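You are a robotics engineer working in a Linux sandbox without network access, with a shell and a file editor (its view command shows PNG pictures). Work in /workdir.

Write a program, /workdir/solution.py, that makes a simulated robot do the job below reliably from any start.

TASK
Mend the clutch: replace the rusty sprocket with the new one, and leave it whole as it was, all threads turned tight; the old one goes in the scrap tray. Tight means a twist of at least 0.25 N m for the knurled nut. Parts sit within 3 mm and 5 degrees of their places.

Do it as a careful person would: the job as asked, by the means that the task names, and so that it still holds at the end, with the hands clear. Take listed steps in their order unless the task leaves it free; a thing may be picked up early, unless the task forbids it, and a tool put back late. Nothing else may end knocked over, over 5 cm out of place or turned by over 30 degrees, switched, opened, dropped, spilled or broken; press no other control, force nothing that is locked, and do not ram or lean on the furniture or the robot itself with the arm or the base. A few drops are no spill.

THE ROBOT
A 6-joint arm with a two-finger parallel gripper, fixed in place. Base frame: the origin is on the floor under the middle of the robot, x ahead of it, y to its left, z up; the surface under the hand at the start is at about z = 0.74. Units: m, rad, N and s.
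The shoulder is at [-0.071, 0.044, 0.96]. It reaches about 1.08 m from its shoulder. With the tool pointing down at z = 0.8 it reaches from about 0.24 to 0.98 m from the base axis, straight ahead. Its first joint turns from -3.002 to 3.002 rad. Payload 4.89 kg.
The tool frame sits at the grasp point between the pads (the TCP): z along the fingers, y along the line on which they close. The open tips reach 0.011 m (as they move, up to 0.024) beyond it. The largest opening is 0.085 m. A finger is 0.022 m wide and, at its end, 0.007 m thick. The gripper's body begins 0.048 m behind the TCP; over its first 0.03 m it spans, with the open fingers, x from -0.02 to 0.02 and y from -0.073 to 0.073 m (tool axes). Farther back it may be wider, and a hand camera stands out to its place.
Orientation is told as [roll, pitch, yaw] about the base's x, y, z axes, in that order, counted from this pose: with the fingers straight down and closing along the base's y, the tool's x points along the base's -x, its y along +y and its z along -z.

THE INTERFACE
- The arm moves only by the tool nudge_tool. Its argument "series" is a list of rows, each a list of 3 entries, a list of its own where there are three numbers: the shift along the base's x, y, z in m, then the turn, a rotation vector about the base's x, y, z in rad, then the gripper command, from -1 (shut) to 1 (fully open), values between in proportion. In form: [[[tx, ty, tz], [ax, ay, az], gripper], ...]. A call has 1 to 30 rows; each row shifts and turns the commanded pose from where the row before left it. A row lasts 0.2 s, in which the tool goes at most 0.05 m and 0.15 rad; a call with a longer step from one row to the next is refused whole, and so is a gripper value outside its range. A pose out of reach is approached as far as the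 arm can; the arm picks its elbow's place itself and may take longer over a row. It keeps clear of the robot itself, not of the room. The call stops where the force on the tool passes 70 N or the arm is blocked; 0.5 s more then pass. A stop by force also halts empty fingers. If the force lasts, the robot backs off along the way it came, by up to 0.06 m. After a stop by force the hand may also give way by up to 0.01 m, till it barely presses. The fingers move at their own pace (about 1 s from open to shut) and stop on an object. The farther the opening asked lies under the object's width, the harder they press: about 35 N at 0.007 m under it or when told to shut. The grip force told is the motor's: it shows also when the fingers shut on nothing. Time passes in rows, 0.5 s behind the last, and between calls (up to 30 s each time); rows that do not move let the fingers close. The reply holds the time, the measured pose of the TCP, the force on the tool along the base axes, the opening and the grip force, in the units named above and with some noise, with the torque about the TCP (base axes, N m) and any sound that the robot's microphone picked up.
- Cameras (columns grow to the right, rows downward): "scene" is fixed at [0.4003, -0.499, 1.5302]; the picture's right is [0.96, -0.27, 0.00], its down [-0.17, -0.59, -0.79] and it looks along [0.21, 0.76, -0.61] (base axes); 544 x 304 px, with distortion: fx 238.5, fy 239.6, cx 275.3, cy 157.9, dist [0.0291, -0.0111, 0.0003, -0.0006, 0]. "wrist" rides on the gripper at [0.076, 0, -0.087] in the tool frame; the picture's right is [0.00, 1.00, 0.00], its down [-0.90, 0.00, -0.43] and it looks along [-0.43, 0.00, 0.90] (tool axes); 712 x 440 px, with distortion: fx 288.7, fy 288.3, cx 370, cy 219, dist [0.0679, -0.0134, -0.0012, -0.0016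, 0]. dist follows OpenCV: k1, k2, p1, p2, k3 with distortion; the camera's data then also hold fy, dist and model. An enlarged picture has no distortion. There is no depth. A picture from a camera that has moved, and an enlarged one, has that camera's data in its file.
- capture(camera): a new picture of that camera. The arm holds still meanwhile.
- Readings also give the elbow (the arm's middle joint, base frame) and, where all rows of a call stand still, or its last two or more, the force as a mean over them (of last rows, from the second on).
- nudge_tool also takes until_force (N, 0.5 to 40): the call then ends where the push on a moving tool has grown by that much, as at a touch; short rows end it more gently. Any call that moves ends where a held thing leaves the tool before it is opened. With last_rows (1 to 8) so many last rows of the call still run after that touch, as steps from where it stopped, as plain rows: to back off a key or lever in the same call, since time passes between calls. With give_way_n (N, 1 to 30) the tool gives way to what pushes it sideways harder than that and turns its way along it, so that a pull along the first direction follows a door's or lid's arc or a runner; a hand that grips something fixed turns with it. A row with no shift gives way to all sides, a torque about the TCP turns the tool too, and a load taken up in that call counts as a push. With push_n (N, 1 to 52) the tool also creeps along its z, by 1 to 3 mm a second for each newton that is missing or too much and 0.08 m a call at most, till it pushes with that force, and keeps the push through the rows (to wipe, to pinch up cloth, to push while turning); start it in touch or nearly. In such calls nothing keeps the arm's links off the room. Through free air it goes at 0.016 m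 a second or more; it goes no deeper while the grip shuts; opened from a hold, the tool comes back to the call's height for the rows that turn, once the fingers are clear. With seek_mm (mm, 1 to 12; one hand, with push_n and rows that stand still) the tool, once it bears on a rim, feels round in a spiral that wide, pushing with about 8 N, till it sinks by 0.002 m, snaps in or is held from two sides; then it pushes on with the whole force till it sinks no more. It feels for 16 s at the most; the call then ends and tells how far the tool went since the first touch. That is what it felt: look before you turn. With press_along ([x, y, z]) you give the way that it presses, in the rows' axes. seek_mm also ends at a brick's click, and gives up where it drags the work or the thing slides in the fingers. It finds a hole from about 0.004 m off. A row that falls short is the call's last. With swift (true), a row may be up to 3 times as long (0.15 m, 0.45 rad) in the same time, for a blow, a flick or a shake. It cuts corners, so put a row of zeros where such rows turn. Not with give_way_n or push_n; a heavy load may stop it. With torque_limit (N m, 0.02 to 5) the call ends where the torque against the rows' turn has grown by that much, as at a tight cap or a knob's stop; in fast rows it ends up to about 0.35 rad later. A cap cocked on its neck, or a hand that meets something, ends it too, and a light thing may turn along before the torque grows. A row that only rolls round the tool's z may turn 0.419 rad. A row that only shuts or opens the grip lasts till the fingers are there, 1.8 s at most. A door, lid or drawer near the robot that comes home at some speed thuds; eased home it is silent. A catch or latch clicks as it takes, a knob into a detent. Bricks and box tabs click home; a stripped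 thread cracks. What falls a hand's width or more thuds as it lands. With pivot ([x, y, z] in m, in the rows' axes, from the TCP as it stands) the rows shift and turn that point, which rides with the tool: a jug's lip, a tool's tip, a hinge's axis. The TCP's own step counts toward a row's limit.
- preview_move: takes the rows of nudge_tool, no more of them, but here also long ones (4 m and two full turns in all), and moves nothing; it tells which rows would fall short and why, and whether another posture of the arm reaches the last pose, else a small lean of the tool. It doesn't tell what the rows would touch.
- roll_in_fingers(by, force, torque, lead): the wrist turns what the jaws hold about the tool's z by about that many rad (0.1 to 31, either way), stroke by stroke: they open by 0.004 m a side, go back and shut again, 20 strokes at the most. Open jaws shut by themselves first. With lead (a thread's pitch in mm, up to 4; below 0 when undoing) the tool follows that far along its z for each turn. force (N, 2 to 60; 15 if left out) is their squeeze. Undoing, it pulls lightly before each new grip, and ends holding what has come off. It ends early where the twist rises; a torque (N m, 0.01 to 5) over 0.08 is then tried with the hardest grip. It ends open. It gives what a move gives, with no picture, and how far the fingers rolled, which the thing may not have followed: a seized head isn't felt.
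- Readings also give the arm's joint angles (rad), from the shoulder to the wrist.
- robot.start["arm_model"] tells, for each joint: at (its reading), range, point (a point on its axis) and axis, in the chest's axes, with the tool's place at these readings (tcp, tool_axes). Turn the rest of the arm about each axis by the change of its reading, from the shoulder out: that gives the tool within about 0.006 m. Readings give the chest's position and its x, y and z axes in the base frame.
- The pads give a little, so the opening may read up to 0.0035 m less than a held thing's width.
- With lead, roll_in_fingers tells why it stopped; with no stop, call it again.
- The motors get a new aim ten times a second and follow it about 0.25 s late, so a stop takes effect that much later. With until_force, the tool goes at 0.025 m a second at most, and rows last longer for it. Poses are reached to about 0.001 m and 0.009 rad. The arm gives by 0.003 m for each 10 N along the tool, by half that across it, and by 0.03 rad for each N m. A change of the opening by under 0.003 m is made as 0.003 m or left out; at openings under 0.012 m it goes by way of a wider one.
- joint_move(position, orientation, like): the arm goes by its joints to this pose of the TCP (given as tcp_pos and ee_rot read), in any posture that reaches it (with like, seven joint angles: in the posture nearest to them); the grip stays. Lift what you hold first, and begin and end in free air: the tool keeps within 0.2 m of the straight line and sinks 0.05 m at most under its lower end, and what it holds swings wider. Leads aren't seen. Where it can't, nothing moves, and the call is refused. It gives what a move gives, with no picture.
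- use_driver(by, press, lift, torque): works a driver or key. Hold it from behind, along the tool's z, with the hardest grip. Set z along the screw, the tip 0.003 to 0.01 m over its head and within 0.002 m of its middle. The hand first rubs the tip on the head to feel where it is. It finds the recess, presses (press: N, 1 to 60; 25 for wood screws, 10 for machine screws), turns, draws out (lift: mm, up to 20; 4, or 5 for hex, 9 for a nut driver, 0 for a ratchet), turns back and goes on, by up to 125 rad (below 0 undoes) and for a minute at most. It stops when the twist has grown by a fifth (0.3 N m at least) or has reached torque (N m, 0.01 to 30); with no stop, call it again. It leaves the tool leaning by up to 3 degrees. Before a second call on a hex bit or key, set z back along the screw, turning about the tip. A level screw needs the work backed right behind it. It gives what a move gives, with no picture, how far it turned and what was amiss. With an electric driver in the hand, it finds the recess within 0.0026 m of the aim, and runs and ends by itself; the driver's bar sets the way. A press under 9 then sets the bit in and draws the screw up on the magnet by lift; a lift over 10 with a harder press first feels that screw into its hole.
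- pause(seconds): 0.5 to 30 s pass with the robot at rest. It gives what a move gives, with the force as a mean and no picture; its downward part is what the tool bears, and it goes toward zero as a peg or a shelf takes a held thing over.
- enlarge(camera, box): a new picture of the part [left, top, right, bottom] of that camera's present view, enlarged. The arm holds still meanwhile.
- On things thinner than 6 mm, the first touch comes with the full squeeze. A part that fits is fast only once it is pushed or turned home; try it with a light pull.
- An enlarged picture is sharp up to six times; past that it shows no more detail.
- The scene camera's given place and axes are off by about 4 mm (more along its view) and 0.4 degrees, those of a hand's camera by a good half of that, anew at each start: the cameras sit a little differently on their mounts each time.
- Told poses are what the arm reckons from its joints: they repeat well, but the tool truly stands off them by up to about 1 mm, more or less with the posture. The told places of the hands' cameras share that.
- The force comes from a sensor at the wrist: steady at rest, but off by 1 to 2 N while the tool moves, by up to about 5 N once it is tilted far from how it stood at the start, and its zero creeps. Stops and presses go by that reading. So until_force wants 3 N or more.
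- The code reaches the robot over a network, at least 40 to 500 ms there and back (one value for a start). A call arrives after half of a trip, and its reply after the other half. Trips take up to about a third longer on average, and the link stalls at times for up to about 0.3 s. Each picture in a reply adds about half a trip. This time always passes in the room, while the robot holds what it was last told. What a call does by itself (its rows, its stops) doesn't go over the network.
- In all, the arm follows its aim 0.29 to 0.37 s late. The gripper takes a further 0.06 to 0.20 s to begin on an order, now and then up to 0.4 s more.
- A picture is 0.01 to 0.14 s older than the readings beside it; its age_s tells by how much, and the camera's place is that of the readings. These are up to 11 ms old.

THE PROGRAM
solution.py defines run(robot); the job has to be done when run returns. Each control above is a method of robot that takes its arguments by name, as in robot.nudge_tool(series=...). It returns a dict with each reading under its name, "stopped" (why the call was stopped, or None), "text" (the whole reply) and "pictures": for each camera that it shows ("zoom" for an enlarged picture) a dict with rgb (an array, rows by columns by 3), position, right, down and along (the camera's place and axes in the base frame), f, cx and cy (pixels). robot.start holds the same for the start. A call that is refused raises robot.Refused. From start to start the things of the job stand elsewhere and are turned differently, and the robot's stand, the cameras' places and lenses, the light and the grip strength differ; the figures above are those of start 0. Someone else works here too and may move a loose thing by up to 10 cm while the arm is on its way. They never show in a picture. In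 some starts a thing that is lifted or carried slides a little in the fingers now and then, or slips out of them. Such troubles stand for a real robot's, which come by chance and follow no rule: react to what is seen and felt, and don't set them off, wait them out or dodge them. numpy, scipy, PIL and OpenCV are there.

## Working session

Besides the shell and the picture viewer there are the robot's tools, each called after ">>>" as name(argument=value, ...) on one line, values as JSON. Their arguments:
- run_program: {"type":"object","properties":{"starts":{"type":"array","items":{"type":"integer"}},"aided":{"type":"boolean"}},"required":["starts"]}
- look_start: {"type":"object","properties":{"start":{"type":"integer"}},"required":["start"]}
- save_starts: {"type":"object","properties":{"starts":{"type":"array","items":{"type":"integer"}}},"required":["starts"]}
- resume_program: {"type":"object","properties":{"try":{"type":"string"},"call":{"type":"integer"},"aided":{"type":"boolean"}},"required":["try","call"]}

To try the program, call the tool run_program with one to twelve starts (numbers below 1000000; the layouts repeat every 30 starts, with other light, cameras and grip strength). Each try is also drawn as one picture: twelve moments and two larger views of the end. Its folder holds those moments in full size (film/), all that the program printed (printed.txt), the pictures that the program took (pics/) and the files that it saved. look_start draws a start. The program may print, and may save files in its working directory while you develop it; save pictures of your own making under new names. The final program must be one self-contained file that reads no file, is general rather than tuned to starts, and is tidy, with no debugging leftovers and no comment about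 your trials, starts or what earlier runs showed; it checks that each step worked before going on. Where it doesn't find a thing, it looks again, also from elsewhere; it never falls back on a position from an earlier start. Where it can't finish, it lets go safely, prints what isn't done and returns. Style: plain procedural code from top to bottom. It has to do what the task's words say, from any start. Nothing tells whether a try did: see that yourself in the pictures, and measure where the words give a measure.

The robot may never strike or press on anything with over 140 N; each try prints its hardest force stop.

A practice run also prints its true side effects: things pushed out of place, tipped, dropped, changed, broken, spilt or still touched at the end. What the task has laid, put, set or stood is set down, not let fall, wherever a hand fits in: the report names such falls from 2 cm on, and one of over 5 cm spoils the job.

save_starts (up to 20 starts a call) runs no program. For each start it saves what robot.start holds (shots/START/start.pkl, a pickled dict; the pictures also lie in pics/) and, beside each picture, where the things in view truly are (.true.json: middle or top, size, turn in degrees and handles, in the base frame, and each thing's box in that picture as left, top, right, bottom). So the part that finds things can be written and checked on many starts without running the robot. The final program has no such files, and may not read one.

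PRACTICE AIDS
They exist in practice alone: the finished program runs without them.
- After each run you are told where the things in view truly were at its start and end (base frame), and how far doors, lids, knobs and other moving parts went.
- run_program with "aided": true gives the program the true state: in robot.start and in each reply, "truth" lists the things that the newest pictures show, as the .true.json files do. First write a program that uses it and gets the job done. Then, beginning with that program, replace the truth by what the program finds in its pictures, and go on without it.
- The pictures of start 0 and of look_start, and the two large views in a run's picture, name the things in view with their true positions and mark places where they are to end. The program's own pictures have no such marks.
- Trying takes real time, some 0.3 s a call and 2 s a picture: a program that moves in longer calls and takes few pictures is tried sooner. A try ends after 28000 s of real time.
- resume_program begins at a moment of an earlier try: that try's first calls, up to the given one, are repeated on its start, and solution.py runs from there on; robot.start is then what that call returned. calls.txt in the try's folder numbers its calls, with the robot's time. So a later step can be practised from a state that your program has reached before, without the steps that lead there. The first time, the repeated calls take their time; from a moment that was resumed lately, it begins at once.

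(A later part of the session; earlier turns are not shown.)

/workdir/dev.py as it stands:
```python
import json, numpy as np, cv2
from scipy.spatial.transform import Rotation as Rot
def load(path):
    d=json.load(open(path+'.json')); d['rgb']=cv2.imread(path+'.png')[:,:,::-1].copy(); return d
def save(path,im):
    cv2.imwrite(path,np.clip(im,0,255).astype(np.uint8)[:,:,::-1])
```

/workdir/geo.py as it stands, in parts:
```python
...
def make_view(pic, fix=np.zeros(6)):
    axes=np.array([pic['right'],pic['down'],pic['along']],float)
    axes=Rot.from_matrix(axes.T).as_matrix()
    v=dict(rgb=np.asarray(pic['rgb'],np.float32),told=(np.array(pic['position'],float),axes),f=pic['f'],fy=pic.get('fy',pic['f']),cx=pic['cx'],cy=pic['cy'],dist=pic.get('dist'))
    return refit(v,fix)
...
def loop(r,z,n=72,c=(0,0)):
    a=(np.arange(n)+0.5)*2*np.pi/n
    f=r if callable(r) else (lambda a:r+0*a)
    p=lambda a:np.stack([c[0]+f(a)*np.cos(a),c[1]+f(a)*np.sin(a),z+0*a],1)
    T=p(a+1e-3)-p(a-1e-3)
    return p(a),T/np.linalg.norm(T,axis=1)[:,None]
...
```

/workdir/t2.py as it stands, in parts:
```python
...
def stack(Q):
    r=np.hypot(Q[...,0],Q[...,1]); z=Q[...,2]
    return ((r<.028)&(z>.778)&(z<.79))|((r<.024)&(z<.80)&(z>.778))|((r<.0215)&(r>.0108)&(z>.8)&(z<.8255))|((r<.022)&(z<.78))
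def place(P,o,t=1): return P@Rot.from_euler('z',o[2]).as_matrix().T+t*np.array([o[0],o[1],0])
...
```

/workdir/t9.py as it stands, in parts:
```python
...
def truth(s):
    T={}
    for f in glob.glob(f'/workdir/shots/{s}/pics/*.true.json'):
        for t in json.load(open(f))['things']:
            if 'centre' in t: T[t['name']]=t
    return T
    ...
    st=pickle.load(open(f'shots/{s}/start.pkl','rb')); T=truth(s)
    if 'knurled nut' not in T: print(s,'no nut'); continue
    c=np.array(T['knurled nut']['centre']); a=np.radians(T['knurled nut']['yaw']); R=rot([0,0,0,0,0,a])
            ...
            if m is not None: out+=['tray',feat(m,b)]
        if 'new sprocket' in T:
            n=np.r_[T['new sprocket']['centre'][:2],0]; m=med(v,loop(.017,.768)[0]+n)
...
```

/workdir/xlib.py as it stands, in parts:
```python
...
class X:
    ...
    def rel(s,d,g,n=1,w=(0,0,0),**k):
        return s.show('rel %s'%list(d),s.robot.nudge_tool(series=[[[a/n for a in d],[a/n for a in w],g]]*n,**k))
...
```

```bash
cd /workdir
cat > part1.py <<'EOF'
"""Mend the slip clutch: swap its rusty sprocket for the new one and build it up again.

The nut is unscrewed, and nut, spring pack and pressure plate are laid on the bench. The rusty
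sprocket goes in the scrap tray. The new sprocket and the three parts go on the shaft, and the nut
is turned tight. Things are found by colour and then measured by fitting their rims to the edges
in an enlarged picture. Each part is looked at again after each move, and moved again if need be.

Units are m, rad and N, except in the table of parts, which is in mm. A pose is
[x, y, z, lean about x, lean about y, spin] of the middle of a thing's underside.
"""
from types import SimpleNamespace

import cv2
import numpy as np
from scipy import ndimage
from scipy.spatial.transform import Rotation

MM = 0.001
UP = np.array([0.0, 0.0, 1.0])

# The clutch and the tray. Heights count from the bench.
NOMINAL_BENCH = 0.74
BASE_SIZE, BASE_TOP = (0.110, 0.071), 0.0118
BOLT_PLACE, BOLT_RADIUS = (0.044, 0.025), 0.00495
SHAFT_RADIUS, SHAFT_FLAT, SHAFT_TOP = 0.01048, 0.00804, 0.0815
PITCH, THREAD_LENGTH = 0.0015, 0.0045
TRAY_SIZE, TRAY_FLOOR, TRAY_RIM = (0.130, 0.100), 0.004, 0.028
TIGHTENING_TORQUE = 0.45

# A tint is a colour's log ratio to the bench's: brightness, red over green, blue over green.
BASE_TINT = (-0.33, -0.15, 0.29)
BUSH_TINT = (-0.25, 0.41, -0.58)

# seat: height of the underside on the clutch. outer, inner: profiles, as (height, radius).
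# marks: further circles. face: radii of the top face. period: the spin after which it looks alike.
NUT = SimpleNamespace(
    name="knurled nut", seat=72, width=42, height=14, face=(13, 19), tint=(-0.94, 0.03, 0.10),
    outer=[(0, 19.9), (0.75, 20.6), (13.25, 20.6), (14, 19.9)],
    inner=[(0, 12.1), (1, 11.35), (13, 11.35), (14, 12.1)],
    marks=[], knurl=0.38, flats=0, period=np.pi / 15)
SPRING = SimpleNamespace(
    name="disc spring pack", seat=60, width=40, height=12, face=(13, 19), tint=(-1.1, -0.21, 0.5),
    outer=[(0, 20), (12, 20)],
    inner=[(1, 11.5), (11, 11.5)],
    marks=[], knurl=0, flats=0, period=0)
PLATE = SimpleNamespace(
    name="pressure plate", seat=49, width=46, height=11, face=(13, 21), tint=(-0.26, 0.22, -0.70),
    outer=[(0, 23), (10.2, 23), (11, 22.35)],
    inner=[(0, 12.05), (1, 11.3), (10.1, 11.3), (11, 12.05)],
    marks=[], knurl=0, flats=2.5, period=np.pi)
OLD = SimpleNamespace(
    name="rusty sprocket", seat=41, width=54, height=8, face=(15, 21), tint=(-0.60, 0.46, -0.18),
    outer=[(0, 21.5), (7.5, 21.5), (8, 20.95)],
    inner=[(0, 12.2), (1, 11.15), (7.05, 11.15), (8, 12.2)],
    marks=[(8, 13.4)], knurl=0, flats=0, period=0)
NEW = SimpleNamespace(**dict(vars(OLD), name="new sprocket", tint=(0.2, 0.09, 0.06)))

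# How far the finger tips reach beyond the TCP, by opening.
OPENINGS, TIP_REACHES = (0.024, 0.040, 0.046, 0.054, 0.060, 0.085), (0.024, 0.0227, 0.0216, 0.020, 0.0188, 0.011)
FULL_OPENING = 0.085


class Setback(Exception):
    """A step went wrong and may be tried again."""


class GiveUp(Exception):
    """The job can't be finished."""


# ---------------------------------------------------------------- geometry

def wrap(angle, period=2 * np.pi):
    return (angle + period / 2) % period - period / 2


def heading(angle):
    return np.array([np.cos(angle), np.sin(angle), 0.0])


def about_z(angle):
    return Rotation.from_rotvec(angle * UP).as_matrix()


def axes_of(pose):
    return Rotation.from_rotvec([pose[3], pose[4], 0]).as_matrix() @ about_z(pose[5])


def lean_of(pose):
    return np.hypot(pose[3], pose[4])


def middle_of(part, pose):
    return pose[:3] + axes_of(pose)[:, 2] * part.height * MM / 2


def circle(radius, z, count=72, centre=(0, 0)):
    """Points and tangents of a level loop. The radius may be a function of the angle."""
    def points(angles):
        r = radius(angles) if callable(radius) else radius
        return np.column_stack([centre[0] + r * np.cos(angles), centre[1] + r * np.sin(angles), np.full(count, z)])

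    angles = (np.arange(count) + 0.5) * 2 * np.pi / count
    tangents = points(angles + 1e-3) - points(angles - 1e-3)
    return points(angles), tangents / np.linalg.norm(tangents, axis=1, keepdims=True)


def with_flats(radius, flat, angles):
    return np.minimum(radius, flat / np.maximum(np.abs(np.sin(angles)), 1e-6))


def outer_radius(part, z, angles):
    knurl = part.knurl * np.clip(1.3 * np.cos(30 * angles), -1, 1)
    return (np.interp(z / MM, *zip(*part.outer)) + knurl) * MM


def inner_radius(part, z, angles):
    radius = np.interp(z / MM, *zip(*part.inner))
    return with_flats(radius, radius - part.flats, angles) * MM


def edge_model(loops, solid, height):
    """Rims to be laid on a picture's edges. solid(radius, angle, z) tells where the body hides them."""
    return SimpleNamespace(points=np.vstack([loop[0] for loop in loops]), solid=solid, height=height,
                           tangents=np.vstack([loop[1] for loop in loops]))


def part_model(part):
    def solid(r, angle, z, skin=0.12 * MM):
        across = (r > inner_radius(part, z, angle) + skin) & (r < outer_radius(part, z, angle) - skin)
        low, high = (np.interp(r / MM, [part.inner[i][1], part.outer[i][1]], [part.inner[i][0], part.outer[i][0]])
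                     for i in (0, -1))
        return across & (z > low * MM + skin) & (z < high * MM - skin)

    loops = [circle(lambda a, z=z: outer_radius(part, z * MM, a), z * MM, 120) for z, _ in part.outer]
    loops += [circle(lambda a, z=z: inner_radius(part, z * MM, a), z * MM) for z, _ in part.inner]
    loops += [circle(r * MM, z * MM) for z, r in part.marks]
    return edge_model(loops, solid, part.height * MM)


def clutch_model():
    """The whole clutch: its bolt heads, the end of the shaft and the bore of the nut."""
    def solid(r, angle, z):
        sprocket = (r < 0.028) & (z > 0.038) & (z < 0.050)
        return sprocket | (r < 0.024) & (z < 0.060) | (r > 0.0116) & (r < 0.0215) & (z < 0.0849)

    loops = [circle(BOLT_RADIUS, BASE_TOP, 32, np.multiply(BOLT_PLACE, corner))
             for corner in ((1, 1), (1, -1), (-1, 1), (-1, -1))]
    loops.append(circle(lambda a: with_flats(SHAFT_RADIUS, SHAFT_FLAT, a), SHAFT_TOP, 96))
    loops += [circle(r * MM, (NUT.seat + z) * MM, 36) for z, r in NUT.inner[2:]]
    return edge_model(loops, solid, (NUT.seat + NUT.height) * MM)


# ---------------------------------------------------------------- cameras

def make_view(picture, position, axes):
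    return SimpleNamespace(rgb=np.asarray(picture["rgb"], np.float32), position=position, axes=axes,
                           focal=np.array([picture["f"], picture.get("fy", picture["f"])]),
                           centre=np.array([picture["cx"], picture["cy"]]), dist=picture.get("dist"))


def told_view(picture):
    axes = np.column_stack([picture["right"], picture["down"], picture["along"]])
    return make_view(picture, np.array(picture["position"], float), Rotation.from_matrix(axes).as_matrix())


def moved_view(view, change):
    """The view with its camera shifted and turned a little, in the camera's own axes."""
    return SimpleNamespace(**dict(vars(view), position=view.position + view.axes @ change[:3],
                                  axes=view.axes @ Rotation.from_rotvec(change[3:]).as_matrix()))


def rays(view, points):
    """Where points lie in the camera's view, as slopes to the right and downward."""
    local = (points - view.position) @ view.axes
    return local[..., :2] / np.maximum(local[..., 2:], 1e-3)


def project(view, points):
    slopes = rays(view, points)
    if view.dist is not None:
        k1, k2, p1, p2, k3 = view.dist
        x, y = slopes[..., 0], slopes[..., 1]
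        r2 = np.minimum(x * x + y * y, 3.0)
        gain = 1 + r2 * (k1 + r2 * (k2 + r2 * k3))
        slopes = np.stack([x * gain + 2 * p1 * x * y + p2 * (r2 + 2 * x * x),
                           y * gain + 2 * p2 * x * y + p1 * (r2 + 2 * y * y)], -1)
    return view.centre + view.focal * slopes


def pixels_per_mm(view, point):
    return view.focal[0] * MM / max((point - view.position) @ view.axes[:, 2], 0.02)


def in_picture(view, pixels, margin=2):
    size = np.array(view.rgb.shape[1::-1])
    return np.all((pixels > margin) & (pixels < size - 1 - margin), axis=-1)


def sample(image, pixels):
    flat = pixels.reshape(-1, 2).astype(np.float32)
    padded = np.pad(flat, ((0, -len(flat) % 1000), (0, 0))).reshape(-1, 1000, 2)
    values = cv2.remap(image, padded, None, cv2.INTER_LINEAR, borderMode=cv2.BORDER_REPLICATE)
    return values.reshape(-1, 3)[:len(flat)].reshape(pixels.shape[:-1] + (3,))


# ---------------------------------------------------------------- measuring by edges

def smoothed(view, sigma):
    return cv2.GaussianBlur(16 * np.sqrt(view.rgb + 6), (0, 0), max(sigma, 0.7))


def visible_rims(view, model, pose, shaft):
    """Which rim points the camera sees, with their pixels and their normals in the picture."""
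    axes = axes_of(pose)
    sight = (view.position - pose[:3]) @ axes - model.points
    rise = (model.height - model.points[:, 2]) / np.maximum(sight[:, 2], 0.01)
    path = model.points + np.linspace(0.02, 1, 30)[:, None, None] * sight * rise[:, None]
    x, y, z = np.moveaxis(path, -1, 0)
    seen = ~model.solid(np.hypot(x, y), np.arctan2(y, x), z).any(axis=0)

    points = model.points @ axes.T + pose[:3]
    if shaft is not None:
        sight = view.position - points
        rise = np.maximum(shaft[2] - points[:, 2], 0) / sight[:, 2]
        path = points + np.linspace(0, 1, 12)[:, None, None] * sight * rise[:, None]
        behind = np.linalg.norm(path[..., :2] - shaft[:2], axis=-1).min(axis=0) < SHAFT_RADIUS
        seen &= ~(behind & (rise > 0))

    pixels = project(view, points)
    along = project(view, points + 0.2 * MM * model.tangents @ axes.T) - pixels
    along /= np.linalg.norm(along, axis=1, keepdims=True) + 1e-9
    seen &= in_picture(view, pixels, 4)
    return np.flatnonzero(seen), pixels[seen], along[seen] @ [[0, 1], [-1, 0]]


def best_guesses(view, model, guesses, span, step, shaft):
    """Shift each guess sideways to where its rims lie on the strongest edges; the best come first."""
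    scale = pixels_per_mm(view, guesses[0][:3])
    image = smoothed(view, 0.5 * scale * step / MM)
    ticks = np.arange(-span, span + step / 2, step)
    shifts = np.stack(np.meshgrid(ticks, ticks), -1).reshape(-1, 2)
    scored = []
    for guess in guesses:
        _, pixels, normals = visible_rims(view, model, guess, shaft)
        if len(pixels) < 40:
            continue
        keep = np.linspace(0, len(pixels) - 1, min(len(pixels), 160)).astype(int)
        top = guess[:3] + model.height * UP / 2
        slope = (project(view, top + MM * np.eye(3)[:2]) - project(view, top)) / MM
        places = pixels[keep] + (shifts @ slope)[:, None]
        across = 0.5 * scale * step / MM * normals[keep]
        contrast = np.linalg.norm(sample(image, places + across) - sample(image, places - across), axis=-1)
        scores = np.sqrt(contrast).mean(axis=1)
        scored.append((scores.max(), guess + np.r_[shifts[scores.argmax()], np.zeros(4)]))
    return [guess for _, guess in sorted(scored, key=lambda pair: -pair[0])]


def match_edges(view, model, pose, reach, shaft):
    """For each visible rim point, the edge that lies across it within reach."""
    scale = pixels_per_mm(view, pose[:3] + model.height * UP)
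    image = smoothed(view, 0.1 * scale)
    grain = np.median(np.linalg.norm(np.diff(image[::4], axis=1), axis=-1)) + 0.1
    index, pixels, normals = visible_rims(view, model, pose, shaft)
    reach = max(reach / MM * scale, 1.5)
    steps = 0.5 * np.arange(-int(2 * reach) - 2, int(2 * reach) + 3)
    line = pixels[:, None] + steps[:, None] * normals[:, None]
    aside = 1.3 * (normals @ [[0, 1], [-1, 0]])[:, None]
    profile = sum(sample(image, line + side * aside) for side in (-1, 0, 1)) / 3
    slope = np.linalg.norm(profile[:, 2:] - profile[:, :-2], axis=-1)
    before, here, after = slope[:, :-2], slope[:, 1:-1], slope[:, 2:]
    steps = steps[2:-2]
    peaks = np.where((here >= before) & (here > after), here * np.exp(-0.5 * (steps / reach) ** 2), 0)
    best = np.arange(len(index)), peaks.argmax(axis=1)
    bend = np.minimum(before[best] - 2 * here[best] + after[best], -1e-6)
    offsets = steps[best[1]] + np.clip(0.25 * (before[best] - after[best]) / bend, -0.25, 0.25)
    weights = np.clip((peaks[best] / grain - 1.5) / 3, 0, 1)
    return SimpleNamespace(view=view, points=model.points[index], edges=pixels + offsets[:, None] * normals,
                           normals=normals, weights=weights, scale=scale, offsets=offsets / scale)


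def solve_pose(matches, pose, prior, spread, tolerance):
    """Robust least squares for a pose; with twelve values, also for a correction of the camera's place."""
    def misses(values):
        misses = []
        for match in matches:
            view = moved_view(match.view, values[6:]) if len(values) > 6 else match.view
            pixels = project(view, match.points @ axes_of(values).T + values[:3])
            misses.append(((pixels - match.edges) * match.normals).sum(axis=1) / match.scale * MM)
        return np.concatenate(misses)

    weights = np.concatenate([match.weights for match in matches]) / (0.25 * MM) ** 2
    for _ in range(4):
        miss = misses(pose)
        slopes = np.column_stack([(misses(pose + 1e-5 * unit) - miss) / 1e-5 for unit in np.eye(len(pose))])
        weighted = slopes.T * weights / (1 + (miss / tolerance) ** 2)
        pose = pose - np.linalg.solve(weighted @ slopes + np.diag(spread ** -2.0),
                                      weighted @ miss + (pose - prior) / spread ** 2)
    return pose


def refine_pose(view, model, guess, spread, shaft):
    """The pose near a guess that fits the picture best, and the share of the rims that then lie on edges."""
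    pose = guess
    for reach in (0.7 * MM, 0.5 * MM, 0.35 * MM, 0.3 * MM):
        match = match_edges(view, model, pose, reach, shaft)
        if len(match.points) < 40:
            return pose, 0.0
        pose = solve_pose([match], pose, guess, spread, reach / 3)
    match = match_edges(view, model, pose, 0.3 * MM, shaft)
    return pose, np.sum(match.weights * np.exp(-(match.offsets / 0.15) ** 2)) / max(len(match.points), 40)


def fit_part(view, part, guesses, span, shaft):
    """The best pose of a part from any of the guesses, and the quality of that fit."""
    model = part_model(part)
    spread = np.array([0.01, 0.01, 0.01, 0.1, 0.1, 0.1])
    fits = [(guesses[0], 0.0)]
    for guess in best_guesses(view, model, guesses, span, 0.7 * MM, shaft)[:3]:
        spins = np.linspace(0, part.period, 4 if part.knurl else 30, endpoint=False) if part.period else [0]
        turned = [guess + np.r_[np.zeros(5), spin] for spin in spins]
        for guess in best_guesses(view, model, turned, 0.9 * MM, 0.3 * MM, shaft)[:1]:
            fits.append(refine_pose(view, model, guess, spread, shaft))
    return max(fits, key=lambda fit: fit[1])


def along_sight(view, pose, height, rises):
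    """Guesses that put a thing's top at the same spot in the picture, at other heights."""
    sight = view.position - pose[:3] - height * UP
    return [pose + np.r_[sight / sight[2] * rise, 0, 0, 0] for rise in rises]


def leaning(part, guesses, leans):
    """Each guess tipped over in all directions, about the middle of its top."""
    tipped = []
    for guess in guesses:
        for lean in leans:
            for direction in np.linspace(0, 2 * np.pi, 8, endpoint=False):
                pose = np.r_[guess[:3], lean * heading(direction)[:2], guess[5]]
                pose[:3] += (axes_of(guess)[:, 2] - axes_of(pose)[:, 2]) * part.height * MM
                tipped.append(pose)
    return tipped


# ---------------------------------------------------------------- finding by colour

def tint_of(rgb, reference):
    red, green, blue = np.moveaxis(np.log((rgb + 4) / (reference + 4)), -1, 0)
    return np.stack([(red + green + blue) / 3, red - green, blue - green], -1)


def likeness(tint, wanted):
    """From 0 to 1. Shade and gloss change brightness and saturation, so those count less than hue."""
    wanted = np.array(wanted)
    chroma = np.linalg.norm(tint[..., 1:] - wanted[1:], axis=-1) / (0.10 + 0.35 * np.linalg.norm(wanted[1:]))
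    return np.exp(-0.5 * (chroma ** 2 + ((tint[..., 0] - wanted[0]) / 0.4) ** 2))


def plan_view(view, centre, z, half, cell, from_hand=True):
    """The picture laid out on a level plane, with the cells that it shows (the fingers hide some)."""
    ticks = np.arange(-half, half + cell / 2, cell)
    x, y = np.meshgrid(centre[0] + ticks, centre[1] + ticks)
    points = np.stack([x, y, np.full_like(x, z)], -1)
    pixels = project(view, points)
    shown = in_picture(view, pixels)
    if from_hand:
        right, down = np.moveaxis(rays(view, points), -1, 0)
        shown &= (down < 0.14) | (np.abs(right) < 0.3) & (down < 0.6)
    rgb = sample(cv2.GaussianBlur(view.rgb, (0, 0), 0.8), pixels)
    return SimpleNamespace(points=points, rgb=rgb, shown=shown, cell=cell)


def mean_under(values, mask):
    return cv2.filter2D(values.astype(np.float32), -1, (mask / mask.sum()).astype(np.float32),
                        borderType=cv2.BORDER_CONSTANT)


def offsets_within(plan, radius):
    ticks = np.arange(-int(radius / plan.cell), int(radius / plan.cell) + 1) * plan.cell
    return np.meshgrid(ticks, ticks)


def ring(plan, inner, outer):
    distance = np.hypot(*offsets_within(plan, outer))
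    return (distance >= inner) & (distance <= outer)


def summits(plan, scores, least, count):
    """The cells of the highest separate scores."""
    highest = ndimage.maximum_filter(scores, int(0.04 / plan.cell))
    cells = [tuple(cell) for cell in np.argwhere((scores == highest) & (scores > least))]
    return sorted(cells, key=lambda cell: -scores[cell])[:count]


def find_rectangles(plan, mask, size, least, count):
    """(score, point, turn) of the rectangles of a size that the mask fills and doesn't spill over."""
    evidence = np.where(mask, 1.0, -1.0) * plan.shown
    x, y = offsets_within(plan, np.hypot(*size) / 2 + 0.03)
    turns = np.radians(np.arange(0, 180, 5))
    scores = []
    for turn in turns:
        beyond = np.maximum(np.abs(x * np.cos(turn) + y * np.sin(turn)) - size[0] / 2,
                            np.abs(y * np.cos(turn) - x * np.sin(turn)) - size[1] / 2)
        scores.append(mean_under(evidence, beyond <= 0) - mean_under(evidence, (beyond > 0) & (beyond < 0.02)))
    best, turn = np.max(scores, axis=0) / 2, turns[np.argmax(scores, axis=0)]
    return [(best[cell], plan.points[cell], turn[cell]) for cell in summits(plan, best, least, count)]


def clutch_guesses(view, centre, half, from_hand):
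    """(score, pose, bench colour) of blue plates on a plain ground; drawings on white paper don't count."""
    plan = plan_view(view, centre, NOMINAL_BENCH + BASE_TOP, half, 0.004, from_hand)
    if not plan.shown.any():
        return []
    tint = tint_of(plan.rgb, np.median(view.rgb, axis=(0, 1)))
    blue = tint[..., 2] - tint[..., 1] > 0.25
    guesses = []
    for score, point, turn in find_rectangles(plan, blue, BASE_SIZE, 0.25, 8):
        distance = np.linalg.norm(plan.points - point, axis=-1)
        inside, around = plan.shown & blue & (distance < 0.05), plan.shown & (distance > 0.07) & (distance < 0.1)
        if inside.any() and around.any():
            ground = np.median(plan.rgb[around], axis=0)
            score *= likeness(tint_of(np.median(plan.rgb[inside], axis=0), ground), BASE_TINT)
            guesses.append((score, np.array([point[0], point[1], NOMINAL_BENCH, 0, 0, turn]), ground))
    return sorted([guess for guess in guesses if guess[0] > 0.15], key=lambda guess: -guess[0])


def bare_bench(plan, bench_colour):
    """The cells that show nothing but the bench, and the tint of all cells."""
    tint = tint_of(plan.rgb, bench_colour)
    alike = plan.shown & (np.linalg.norm(tint[..., 1:], axis=-1) < 0.07) & (np.abs(tint[..., 0]) < 0.4)
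    if alike.any():
        tint = tint_of(plan.rgb, np.median(plan.rgb[alike], axis=0))
    smooth = cv2.GaussianBlur(tint.astype(np.float32), (0, 0), 0.003 / plan.cell)
    bare = (np.linalg.norm(smooth[..., 1:], axis=-1) < 0.07) & (smooth[..., 0] > -0.5) & (smooth[..., 0] < 0.3)
    return bare & plan.shown, tint


def part_guesses(view, part, clutch, bench_colour):
    """Poses at which a ring of the part's size and colour seems to lie on the bench, the likeliest first."""
    plan = plan_view(view, clutch, clutch[2] + part.height * MM, 0.55, 0.002)
    bare, tint = bare_bench(plan, bench_colour)
    alike = likeness(tint, part.tint) * plan.shown * ~bare
    scores = mean_under(alike, ring(plan, part.face[0] * MM, part.face[1] * MM))
    scores -= 0.5 * mean_under(alike, ring(plan, 0.032, 0.04))
    if part is NEW:
        bush = mean_under(np.clip(tint[..., 1] - tint[..., 2], 0, 0.6) * plan.shown, ring(plan, 0.009, 0.014))
        scores *= np.clip(bush / 0.3, 0.2, 1)
    scores *= mean_under(bare, ring(plan, 0.03, 0.1)) > 0.15
    return [np.r_[plan.points[cell][:2], clutch[2], 0, 0, 0] for cell in summits(plan, scores, 0.12, 3)]


def face_likeness(view, part, pose, bench_colour):
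    """How well the top of a fitted part shows that part's colour."""
    points = circle(np.mean(part.face) * MM, part.height * MM)[0] @ axes_of(pose).T + pose[:3]
    colour = np.median(sample(view.rgb, project(view, points)), axis=0)
    return likeness(tint_of(colour, bench_colour), part.tint)
EOF
cat > t11.py <<'EOF'
from part1 import *
from t9 import truth
import pickle,time
for s in range(20):
    st=pickle.load(open(f'shots/{s}/start.pkl','rb')); T=truth(s); c=np.array(T['knurled nut']['centre']); a=T['knurled nut']['yaw']
    t=time.time(); out=[]
    for cam in('scene','wrist'):
        g=clutch_guesses(told_view(st['pictures'][cam]),np.array(st['tcp_pos']),0.8,cam=='wrist')
        out.append([(round(float(q[0]),2),int(1e3*np.linalg.norm(q[1][:2]-c[:2])),int(wrap(np.degrees(q[1][5])-a,180))) for q in g])
    print(s,out,round(time.time()-t,1))
EOF
python3 t11.py
```

```text
0 [[(0.84, 8, 0), (0.5, 857, 0), (0.43, 1048, 0), (0.4, 886, 0), (0.38, 759, 0), (0.36, 969, 0), (0.19, 329, 0), (0.19, 327, 0)], [(0.6, 8, 0)]] 0.9
1 [[(0.57, 11, -5), (0.44, 888, 25), (0.33, 712, -60), (0.18, 931, -20), (0.17, 790, -50)], [(0.56, 8, -5), (0.29, 171, -30), (0.28, 137, -5), (0.2, 148, 70)]] 0.9
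2 [[(0.54, 3, 0), (0.27, 767, 60), (0.21, 784, -30), (0.21, 714, -70)], []] 0.9
3 [[(0.37, 2, 0), (0.37, 4, 0), (0.37, 8, 0), (0.31, 1017, -40), (0.29, 720, 0), (0.27, 667, 0), (0.23, 634, -5), (0.22, 600, -5)], [(0.39, 8, 0), (0.38, 21, -30)]] 0.9
4 [[(0.86, 6, 0), (0.25, 1175, -60), (0.22, 669, 20), (0.2, 655, 20)], [(0.59, 22, 0), (0.58, 22, 0)]] 0.9
5 [[(0.79, 10, 5), (0.78, 13, 5), (0.35, 824, 55), (0.34, 698, 50), (0.33, 217, -30), (0.25, 789, 60), (0.23, 716, 45), (0.15, 732, 85)], []] 0.9
6 [[(0.66, 6, 0), (0.23, 667, 0), (0.22, 663, 0), (0.22, 659, 0)], [(0.5, 10, 0), (0.49, 35, -90), (0.34, 706, 0), (0.32, 886, 0), (0.32, 723, 0), (0.32, 724, 0), (0.32, 726, 0), (0.31, 855, 0)]] 0.9
7 [[(0.86, 17, 5), (0.35, 701, 45), (0.29, 989, -75), (0.28, 985, -75), (0.23, 309, -40), (0.23, 312, -40)], [(0.27, 5, 5)]] 0.8
8 [[(0.47, 4, 0), (0.39, 37, -90), (0.39, 34, -90), (0.39, 37, -90), (0.39, 35, -90), (0.39, 40, -90), (0.39, 38, -90), (0.39, 36, -90)], [(0.68, 11, -5), (0.68, 14, -5), (0.32, 220, -90)]] 0.9
9 [[(0.49, 7, -5), (0.38, 38, -90), (0.3, 753, 10), (0.29, 1012, -90), (0.27, 1319, 60)], []] 0.9
10 [[], []] 0.8
11 [[(0.65, 6, 0), (0.65, 9, 0), (0.65, 13, 0), (0.64, 17, 0), (0.37, 773, 40), (0.21, 658, 45)], [(0.66, 13, 0), (0.65, 14, 0)]] 0.9
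12 [[(0.86, 9, 0), (0.22, 699, 45)], []] 0.8
13 [[(0.47, 7, 0), (0.47, 10, 0), (0.3, 1251, -45), (0.23, 1089, 70), (0.16, 721, 0), (0.15, 1077, 0)], [(0.55, 10, 0), (0.55, 30, -90), (0.55, 32, -90), (0.55, 30, -90), (0.54, 34, -90)]] 0.9
14 [[(0.84, 20, 0), (0.84, 19, 0), (0.17, 689, 30)], [(0.56, 8, -5), (0.27, 128, 0), (0.19, 198, -40), (0.19, 201, -40)]] 0.8
15 [[(0.52, 5, 0), (0.27, 195, 45), (0.26, 220, 65), (0.25, 1031, 45)], [(0.64, 6, 0), (0.4, 246, 65), (0.38, 214, 65), (0.29, 252, 80)]] 0.9
16 [[(0.35, 652, 70), (0.27, 1041, -40), (0.22, 1151, 0), (0.17, 634, 15)], [(0.53, 8, -5), (0.52, 28, -90)]] 0.9
17 [[(0.37, 4, -5), (0.37, 33, -90), (0.34, 1210, 5), (0.29, 853, -50), (0.29, 1022, -60), (0.18, 1202, 5)], []] 0.8
18 [[(0.4, 1, 0), (0.4, 3, 0), (0.39, 31, -90), (0.39, 35, -90), (0.38, 28, -90), (0.38, 31, -90), (0.38, 34, -90), (0.38, 37, -90)], [(0.41, 27, -90), (0.4, 27, -90), (0.4, 29, -90), (0.4, 28, -90), (0.4, 27, -90), (0.4, 31, -90), (0.4, 34, -90), (0.39, 36, -90)]] 0.9
19 [[(0.81, 3, 0), (0.53, 668, 40), (0.32, 669, 40), (0.31, 695, 45), (0.25, 1149, -55), (0.16, 1052, -85), (0.15, 1041, -70)], [(0.63, 8, 0), (0.2, 235, -30)]] 0.8
```

```bash
cd /workdir && python3 - <<'EOF'
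s=open('part1.py').read()
a=s.index('def summits'); b=s.index('def bare_bench')
s=s[:a]+'''def summits(plan, scores, least, count, apart):
    """The cells of the highest scores that lie apart from each other."""
    cells = []
    while len(cells) < count and scores.max() > least:
        cells.append(np.unravel_index(scores.argmax(), scores.shape))
        scores = np.where(np.linalg.norm(plan.points - plan.points[cells[-1]], axis=-1) < apart, least, scores)
    return cells


def find_rectangles(plan, mask, size, hole, count):
    """(score, point, turn) of rectangles that the mask fills, but for a round hole, and doesn't spill over."""
    evidence = np.where(mask, 1.0, -1.0) * plan.shown
    x, y = offsets_within(plan, np.hypot(*size) / 2 + 0.02)
    turns = np.radians(np.arange(0, 180, 5))
    scores = []
    for turn in turns:
        beyond = np.maximum(np.abs(x * np.cos(turn) + y * np.sin(turn)) - size[0] / 2,
                            np.abs(y * np.cos(turn) - x * np.sin(turn)) - size[1] / 2)
        inside, border = (beyond <= 0) & (np.hypot(x, y) >= hole), (beyond > 0) & (beyond < 0.016)
        scores.append(mean_under(evidence, inside) - mean_under(evidence, border))
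    best, turn = np.max(scores, axis=0) / 2, turns[np.argmax(scores, axis=0)]
    return [(best[cell], plan.points[cell], turn[cell]) for cell in summits(plan, best, 0.3, count, 0.08)]


def clutch_guesses(view, centre, half, from_hand):
    """(score, pose, bench colour) of blue plates on a plain ground; drawings on white paper score low."""
    plan = plan_view(view, centre, NOMINAL_BENCH + BASE_TOP, half, 0.004, from_hand)
    tint = tint_of(plan.rgb, cv2.medianBlur(plan.rgb.astype(np.uint8), 61).astype(np.float32))
    blue = tint[..., 2] - tint[..., 1] > 0.2
    guesses = []
    for score, point, turn in find_rectangles(plan, blue, BASE_SIZE, 0.028, 10):
        distance = np.linalg.norm(plan.points - point, axis=-1)
        inside, around = plan.shown & blue & (distance < 0.06), plan.shown & (distance > 0.07) & (distance < 0.1)
        if inside.any() and around.any():
            ground = np.median(plan.rgb[around], axis=0)
            score *= likeness(tint_of(np.median(plan.rgb[inside], axis=0), ground), BASE_TINT)
            score *= likeness(tint_of(plan.rgb[around], ground), (0, 0, 0)).mean()
            guesses.append((score, np.array([point[0], point[1], NOMINAL_BENCH, 0, 0, turn]), ground))
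    return sorted([guess for guess in guesses if guess[0] > 0.15], key=lambda guess: -guess[0])


'''+s[b:]
s=s.replace("summits(plan, scores, 0.12, 3)","summits(plan, scores, 0.12, 3, 0.03)")
open('part1.py','w').write(s)
EOF
python3 t11.py
```

```text
0 [[(0.54, 11, 5), (0.26, 726, 45), (0.23, 335, -30), (0.18, 1081, -90), (0.16, 736, -35)], [(0.44, 8, 0)]] 0.9
1 [[(0.55, 11, -5), (0.26, 908, 20), (0.2, 688, 35), (0.18, 142, -5)], [(0.51, 3, -5), (0.19, 177, -30)]] 0.8
2 [[(0.61, 3, -5)], []] 0.8
3 [[(0.82, 4, 0), (0.25, 76, -5), (0.2, 282, -5)], [(0.35, 8, 0)]] 0.8
4 [[(0.65, 10, -5), (0.25, 739, 35), (0.21, 327, -40), (0.19, 680, 35), (0.17, 1167, -45)], [(0.55, 18, 0)]] 0.8
5 [[(0.61, 13, 5), (0.25, 217, -30), (0.19, 562, 0), (0.19, 815, -25)], []] 0.8
6 [[(0.44, 9, -5), (0.16, 679, -35)], [(0.34, 10, -5)]] 0.8
7 [[(0.45, 12, 10), (0.27, 699, 40), (0.2, 308, -55), (0.19, 734, 40), (0.16, 680, 40)], []] 0.9
8 [[(0.6, 1, -5), (0.19, 445, 85)], [(0.67, 8, -5), (0.21, 207, -20)]] 0.8
9 [[(0.63, 4, 0), (0.16, 1016, -80)], []] 0.9
10 [[(0.47, 2, -5), (0.27, 749, 85)], []] 0.9
11 [[(0.38, 10, 20), (0.22, 492, 0), (0.22, 308, -45)], [(0.46, 13, 0)]] 1.0
12 [[(0.65, 11, 5), (0.22, 322, -30), (0.19, 734, -55)], []] 0.9
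13 [[(0.67, 9, 0), (0.16, 229, -90)], [(0.47, 6, 5)]] 0.9
14 [[(0.65, 23, -5), (0.21, 248, -45), (0.18, 732, -20), (0.15, 681, 45)], [(0.51, 8, 0), (0.38, 354, -40), (0.16, 128, 0)]] 0.9
15 [[(0.68, 5, 0), (0.22, 207, -20), (0.17, 196, -20), (0.15, 252, -15)], [(0.69, 6, 0)]] 0.9
16 [[(0.75, 1, 0), (0.21, 293, 10)], [(0.38, 11, -5)]] 0.8
17 [[(0.51, 4, 5), (0.16, 1021, 80)], []] 0.8
18 [[(0.58, 4, -5)], [(0.37, 18, -5)]] 0.9
19 [[(0.65, 8, -5), (0.26, 285, -45), (0.24, 686, 40), (0.23, 668, 40), (0.23, 672, 40), (0.17, 1146, -40)], [(0.56, 8, -5)]] 0.9
```

```bash
cd /workdir && cat > t12.py <<'EOF'
from part1 import *
from dev import load,save
import glob,time
np.set_printoptions(suppress=True,linewidth=200,legacy='1.25')
x=np.load('cal17c.npy'); up=np.r_[0,.43*.0006,-.9*.0006,0,0,0]
fix={s:x[10+9*i:16+9*i]+up for i,s in enumerate([0,1,6,15])}
def V(f,s): return moved_view(told_view(load(f+'_zoom')),fix[s])
def tcp(v):
    f=v.axes[:,2]*[1,1,0]; f/=np.linalg.norm(f); return v.position+0.076*f-[0,0,.087]
A='runs/008_start0/pics/'; B='runs/009_start0/pics/'
shaft=np.array([.43,.6003,.8215])
L=[(A+'152',0,SPRING,(.53,.47,.74)),(A+'145',0,SPRING,-.0242),(A+'138',0,SPRING,(.43,.6003,.8)),(A+'172',0,PLATE,(.61,.471,.74)),(A+'166',0,PLATE,-.0231),(A+'159',0,PLATE,(.43,.6003,.789)),
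(A+'132',0,NUT,(.45,.47,.74)),(A+'125',0,NUT,-.024),('runs/017_start1/pics/018',1,NUT,(.58,.6,.812)),(B+'224',0,NEW,-.0215),('runs/017_start1/pics/038',1,NEW,(.77,.57,.76)),(B+'249',0,NEW,(.43,.6003,.781)),(A+'179',0,OLD,(.43,.6003,.781)),(A+'186',0,OLD,-.0215),(A+'192',0,OLD,(.276,.563,.744)),
(A+'197',0,OLD,(.43,.6003,.781)),(A+'152',0,SPRING,(.53,.42,.74))]
for f,s,part,c in L:
    v=V(f,s); o=np.r_[c if isinstance(c,tuple) else tcp(v)+[0,0,c],0,0,0]; sh=shaft if s==0 else np.array([.5802,.5999,.8215])
    g=o+np.r_[.002,-.002,.002,0,0,0]; t=time.time()
    p,q=fit_part(v,part,along_sight(v,g,part.height*MM,[-.004,0,.004]),0.005,sh); t=time.time()-t
    b=np.array([116,126,119.]) if s==0 else np.array([130,142,153.])
    others=[(P.name[:3],round(fit_part(v,P,[g+np.r_[0,0,(part.height-P.height)*MM,0,0,0]],0.005,sh)[1],2)) for P in (NUT,SPRING,PLATE,NEW) if P.outer!=part.outer]
    print(f[-20:],part.name[:6],np.round((p-o)*1e3,1),'q %.2f col %.2f t %.1f'%(q,face_likeness(v,part,p,b),t),others)
EOF
python3 t12.py
```

```text
/008_start0/pics/152 disc s [-0.4  1.1 -1.   4.   1.2  0.2] q 0.81 col 0.99 t 0.1 [('knu', 0.28), ('pre', 0.14), ('new', 0.18)]
/008_start0/pics/145 disc s [1.7 1.2 0.8 7.8 1.2 0.1] q 0.79 col 0.69 t 0.1 [('knu', 0.31), ('pre', 0.21), ('new', 0.22)]
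/008_start0/pics/138 disc s [-0.3  0.2 -0.5  0.9  2.2 -0. ] q 0.81 col 0.99 t 0.1 [('knu', 0.27), ('pre', 0.23), ('new', 0.26)]
/008_start0/pics/172 pressu [ 0.4  0.4 -0.1  3.7  1.3 -1.1] q 0.73 col 0.99 t 0.3 [('knu', 0.14), ('dis', 0.17), ('new', 0.23)]
/008_start0/pics/166 pressu [ 1.9  1.7  1.5  3.1 -1.9 -0.3] q 0.82 col 0.89 t 0.3 [('knu', 0.11), ('dis', 0.17), ('new', 0.23)]
/008_start0/pics/159 pressu [-0.1  0.2  0.2  9.8  0.3  1. ] q 0.69 col 0.99 t 0.3 [('knu', 0.15), ('dis', 0.2), ('new', 0.26)]
/008_start0/pics/132 knurle [ -0.    0.2   0.1   2.8   0.4 -16.5] q 0.65 col 0.99 t 0.2 [('dis', 0.37), ('pre', 0.14), ('new', 0.18)]
/008_start0/pics/125 knurle [  2.1   0.7   1.3   1.7   3.5 -20. ] q 0.71 col 0.83 t 0.2 [('dis', 0.35), ('pre', 0.16), ('new', 0.19)]
/017_start1/pics/018 knurle [ 0.1 -0.3  0.2 -6.3 -5.  20.7] q 0.64 col 0.81 t 0.1 [('dis', 0.39), ('pre', 0.18), ('new', 0.21)]
/009_start0/pics/224 new sp [ 2.1  1.3  1.6  5.4 10.8 -0.1] q 0.63 col 0.46 t 0.2 [('knu', 0.19), ('dis', 0.3), ('pre', 0.23)]
/017_start1/pics/038 new sp [ 0.3 -0.3 -0.3  2.3 -0.7  0. ] q 0.83 col 0.88 t 0.1 [('knu', 0.29), ('dis', 0.39), ('pre', 0.29)]
/009_start0/pics/249 new sp [-0.  -0.1 -0.1  1.9  0.5  0.7] q 0.60 col 0.58 t 0.1 [('knu', 0.3), ('dis', 0.34), ('pre', 0.25)]
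/008_start0/pics/179 rusty  [ -0.3  -0.1   0.1 -11.9   1.1  -0.1] q 0.48 col 0.99 t 0.1 [('knu', 0.25), ('dis', 0.23), ('pre', 0.25)]
/008_start0/pics/186 rusty  [ 1.7  0.1  1.   4.5 -1.7  0.1] q 0.57 col 0.93 t 0.2 [('knu', 0.24), ('dis', 0.18), ('pre', 0.21)]
/008_start0/pics/192 rusty  [ 0.2  0.2 -0.4  0.7 -0.5  0.1] q 0.45 col 1.00 t 0.1 [('knu', 0.17), ('dis', 0.18), ('pre', 0.18)]
/008_start0/pics/197 rusty  [-0.1 -1.6 -4.5  6.7 -5.7  0.3] q 0.31 col 0.74 t 0.1 [('knu', 0.17), ('dis', 0.44), ('pre', 0.17)]
/008_start0/pics/152 disc s [-0.6  2.8  5.7 -9.4 -4.4  0. ] q 0.01 col 0.00 t 0.1 [('knu', 0.01), ('pre', 0.02), ('new', 0.01)]
```

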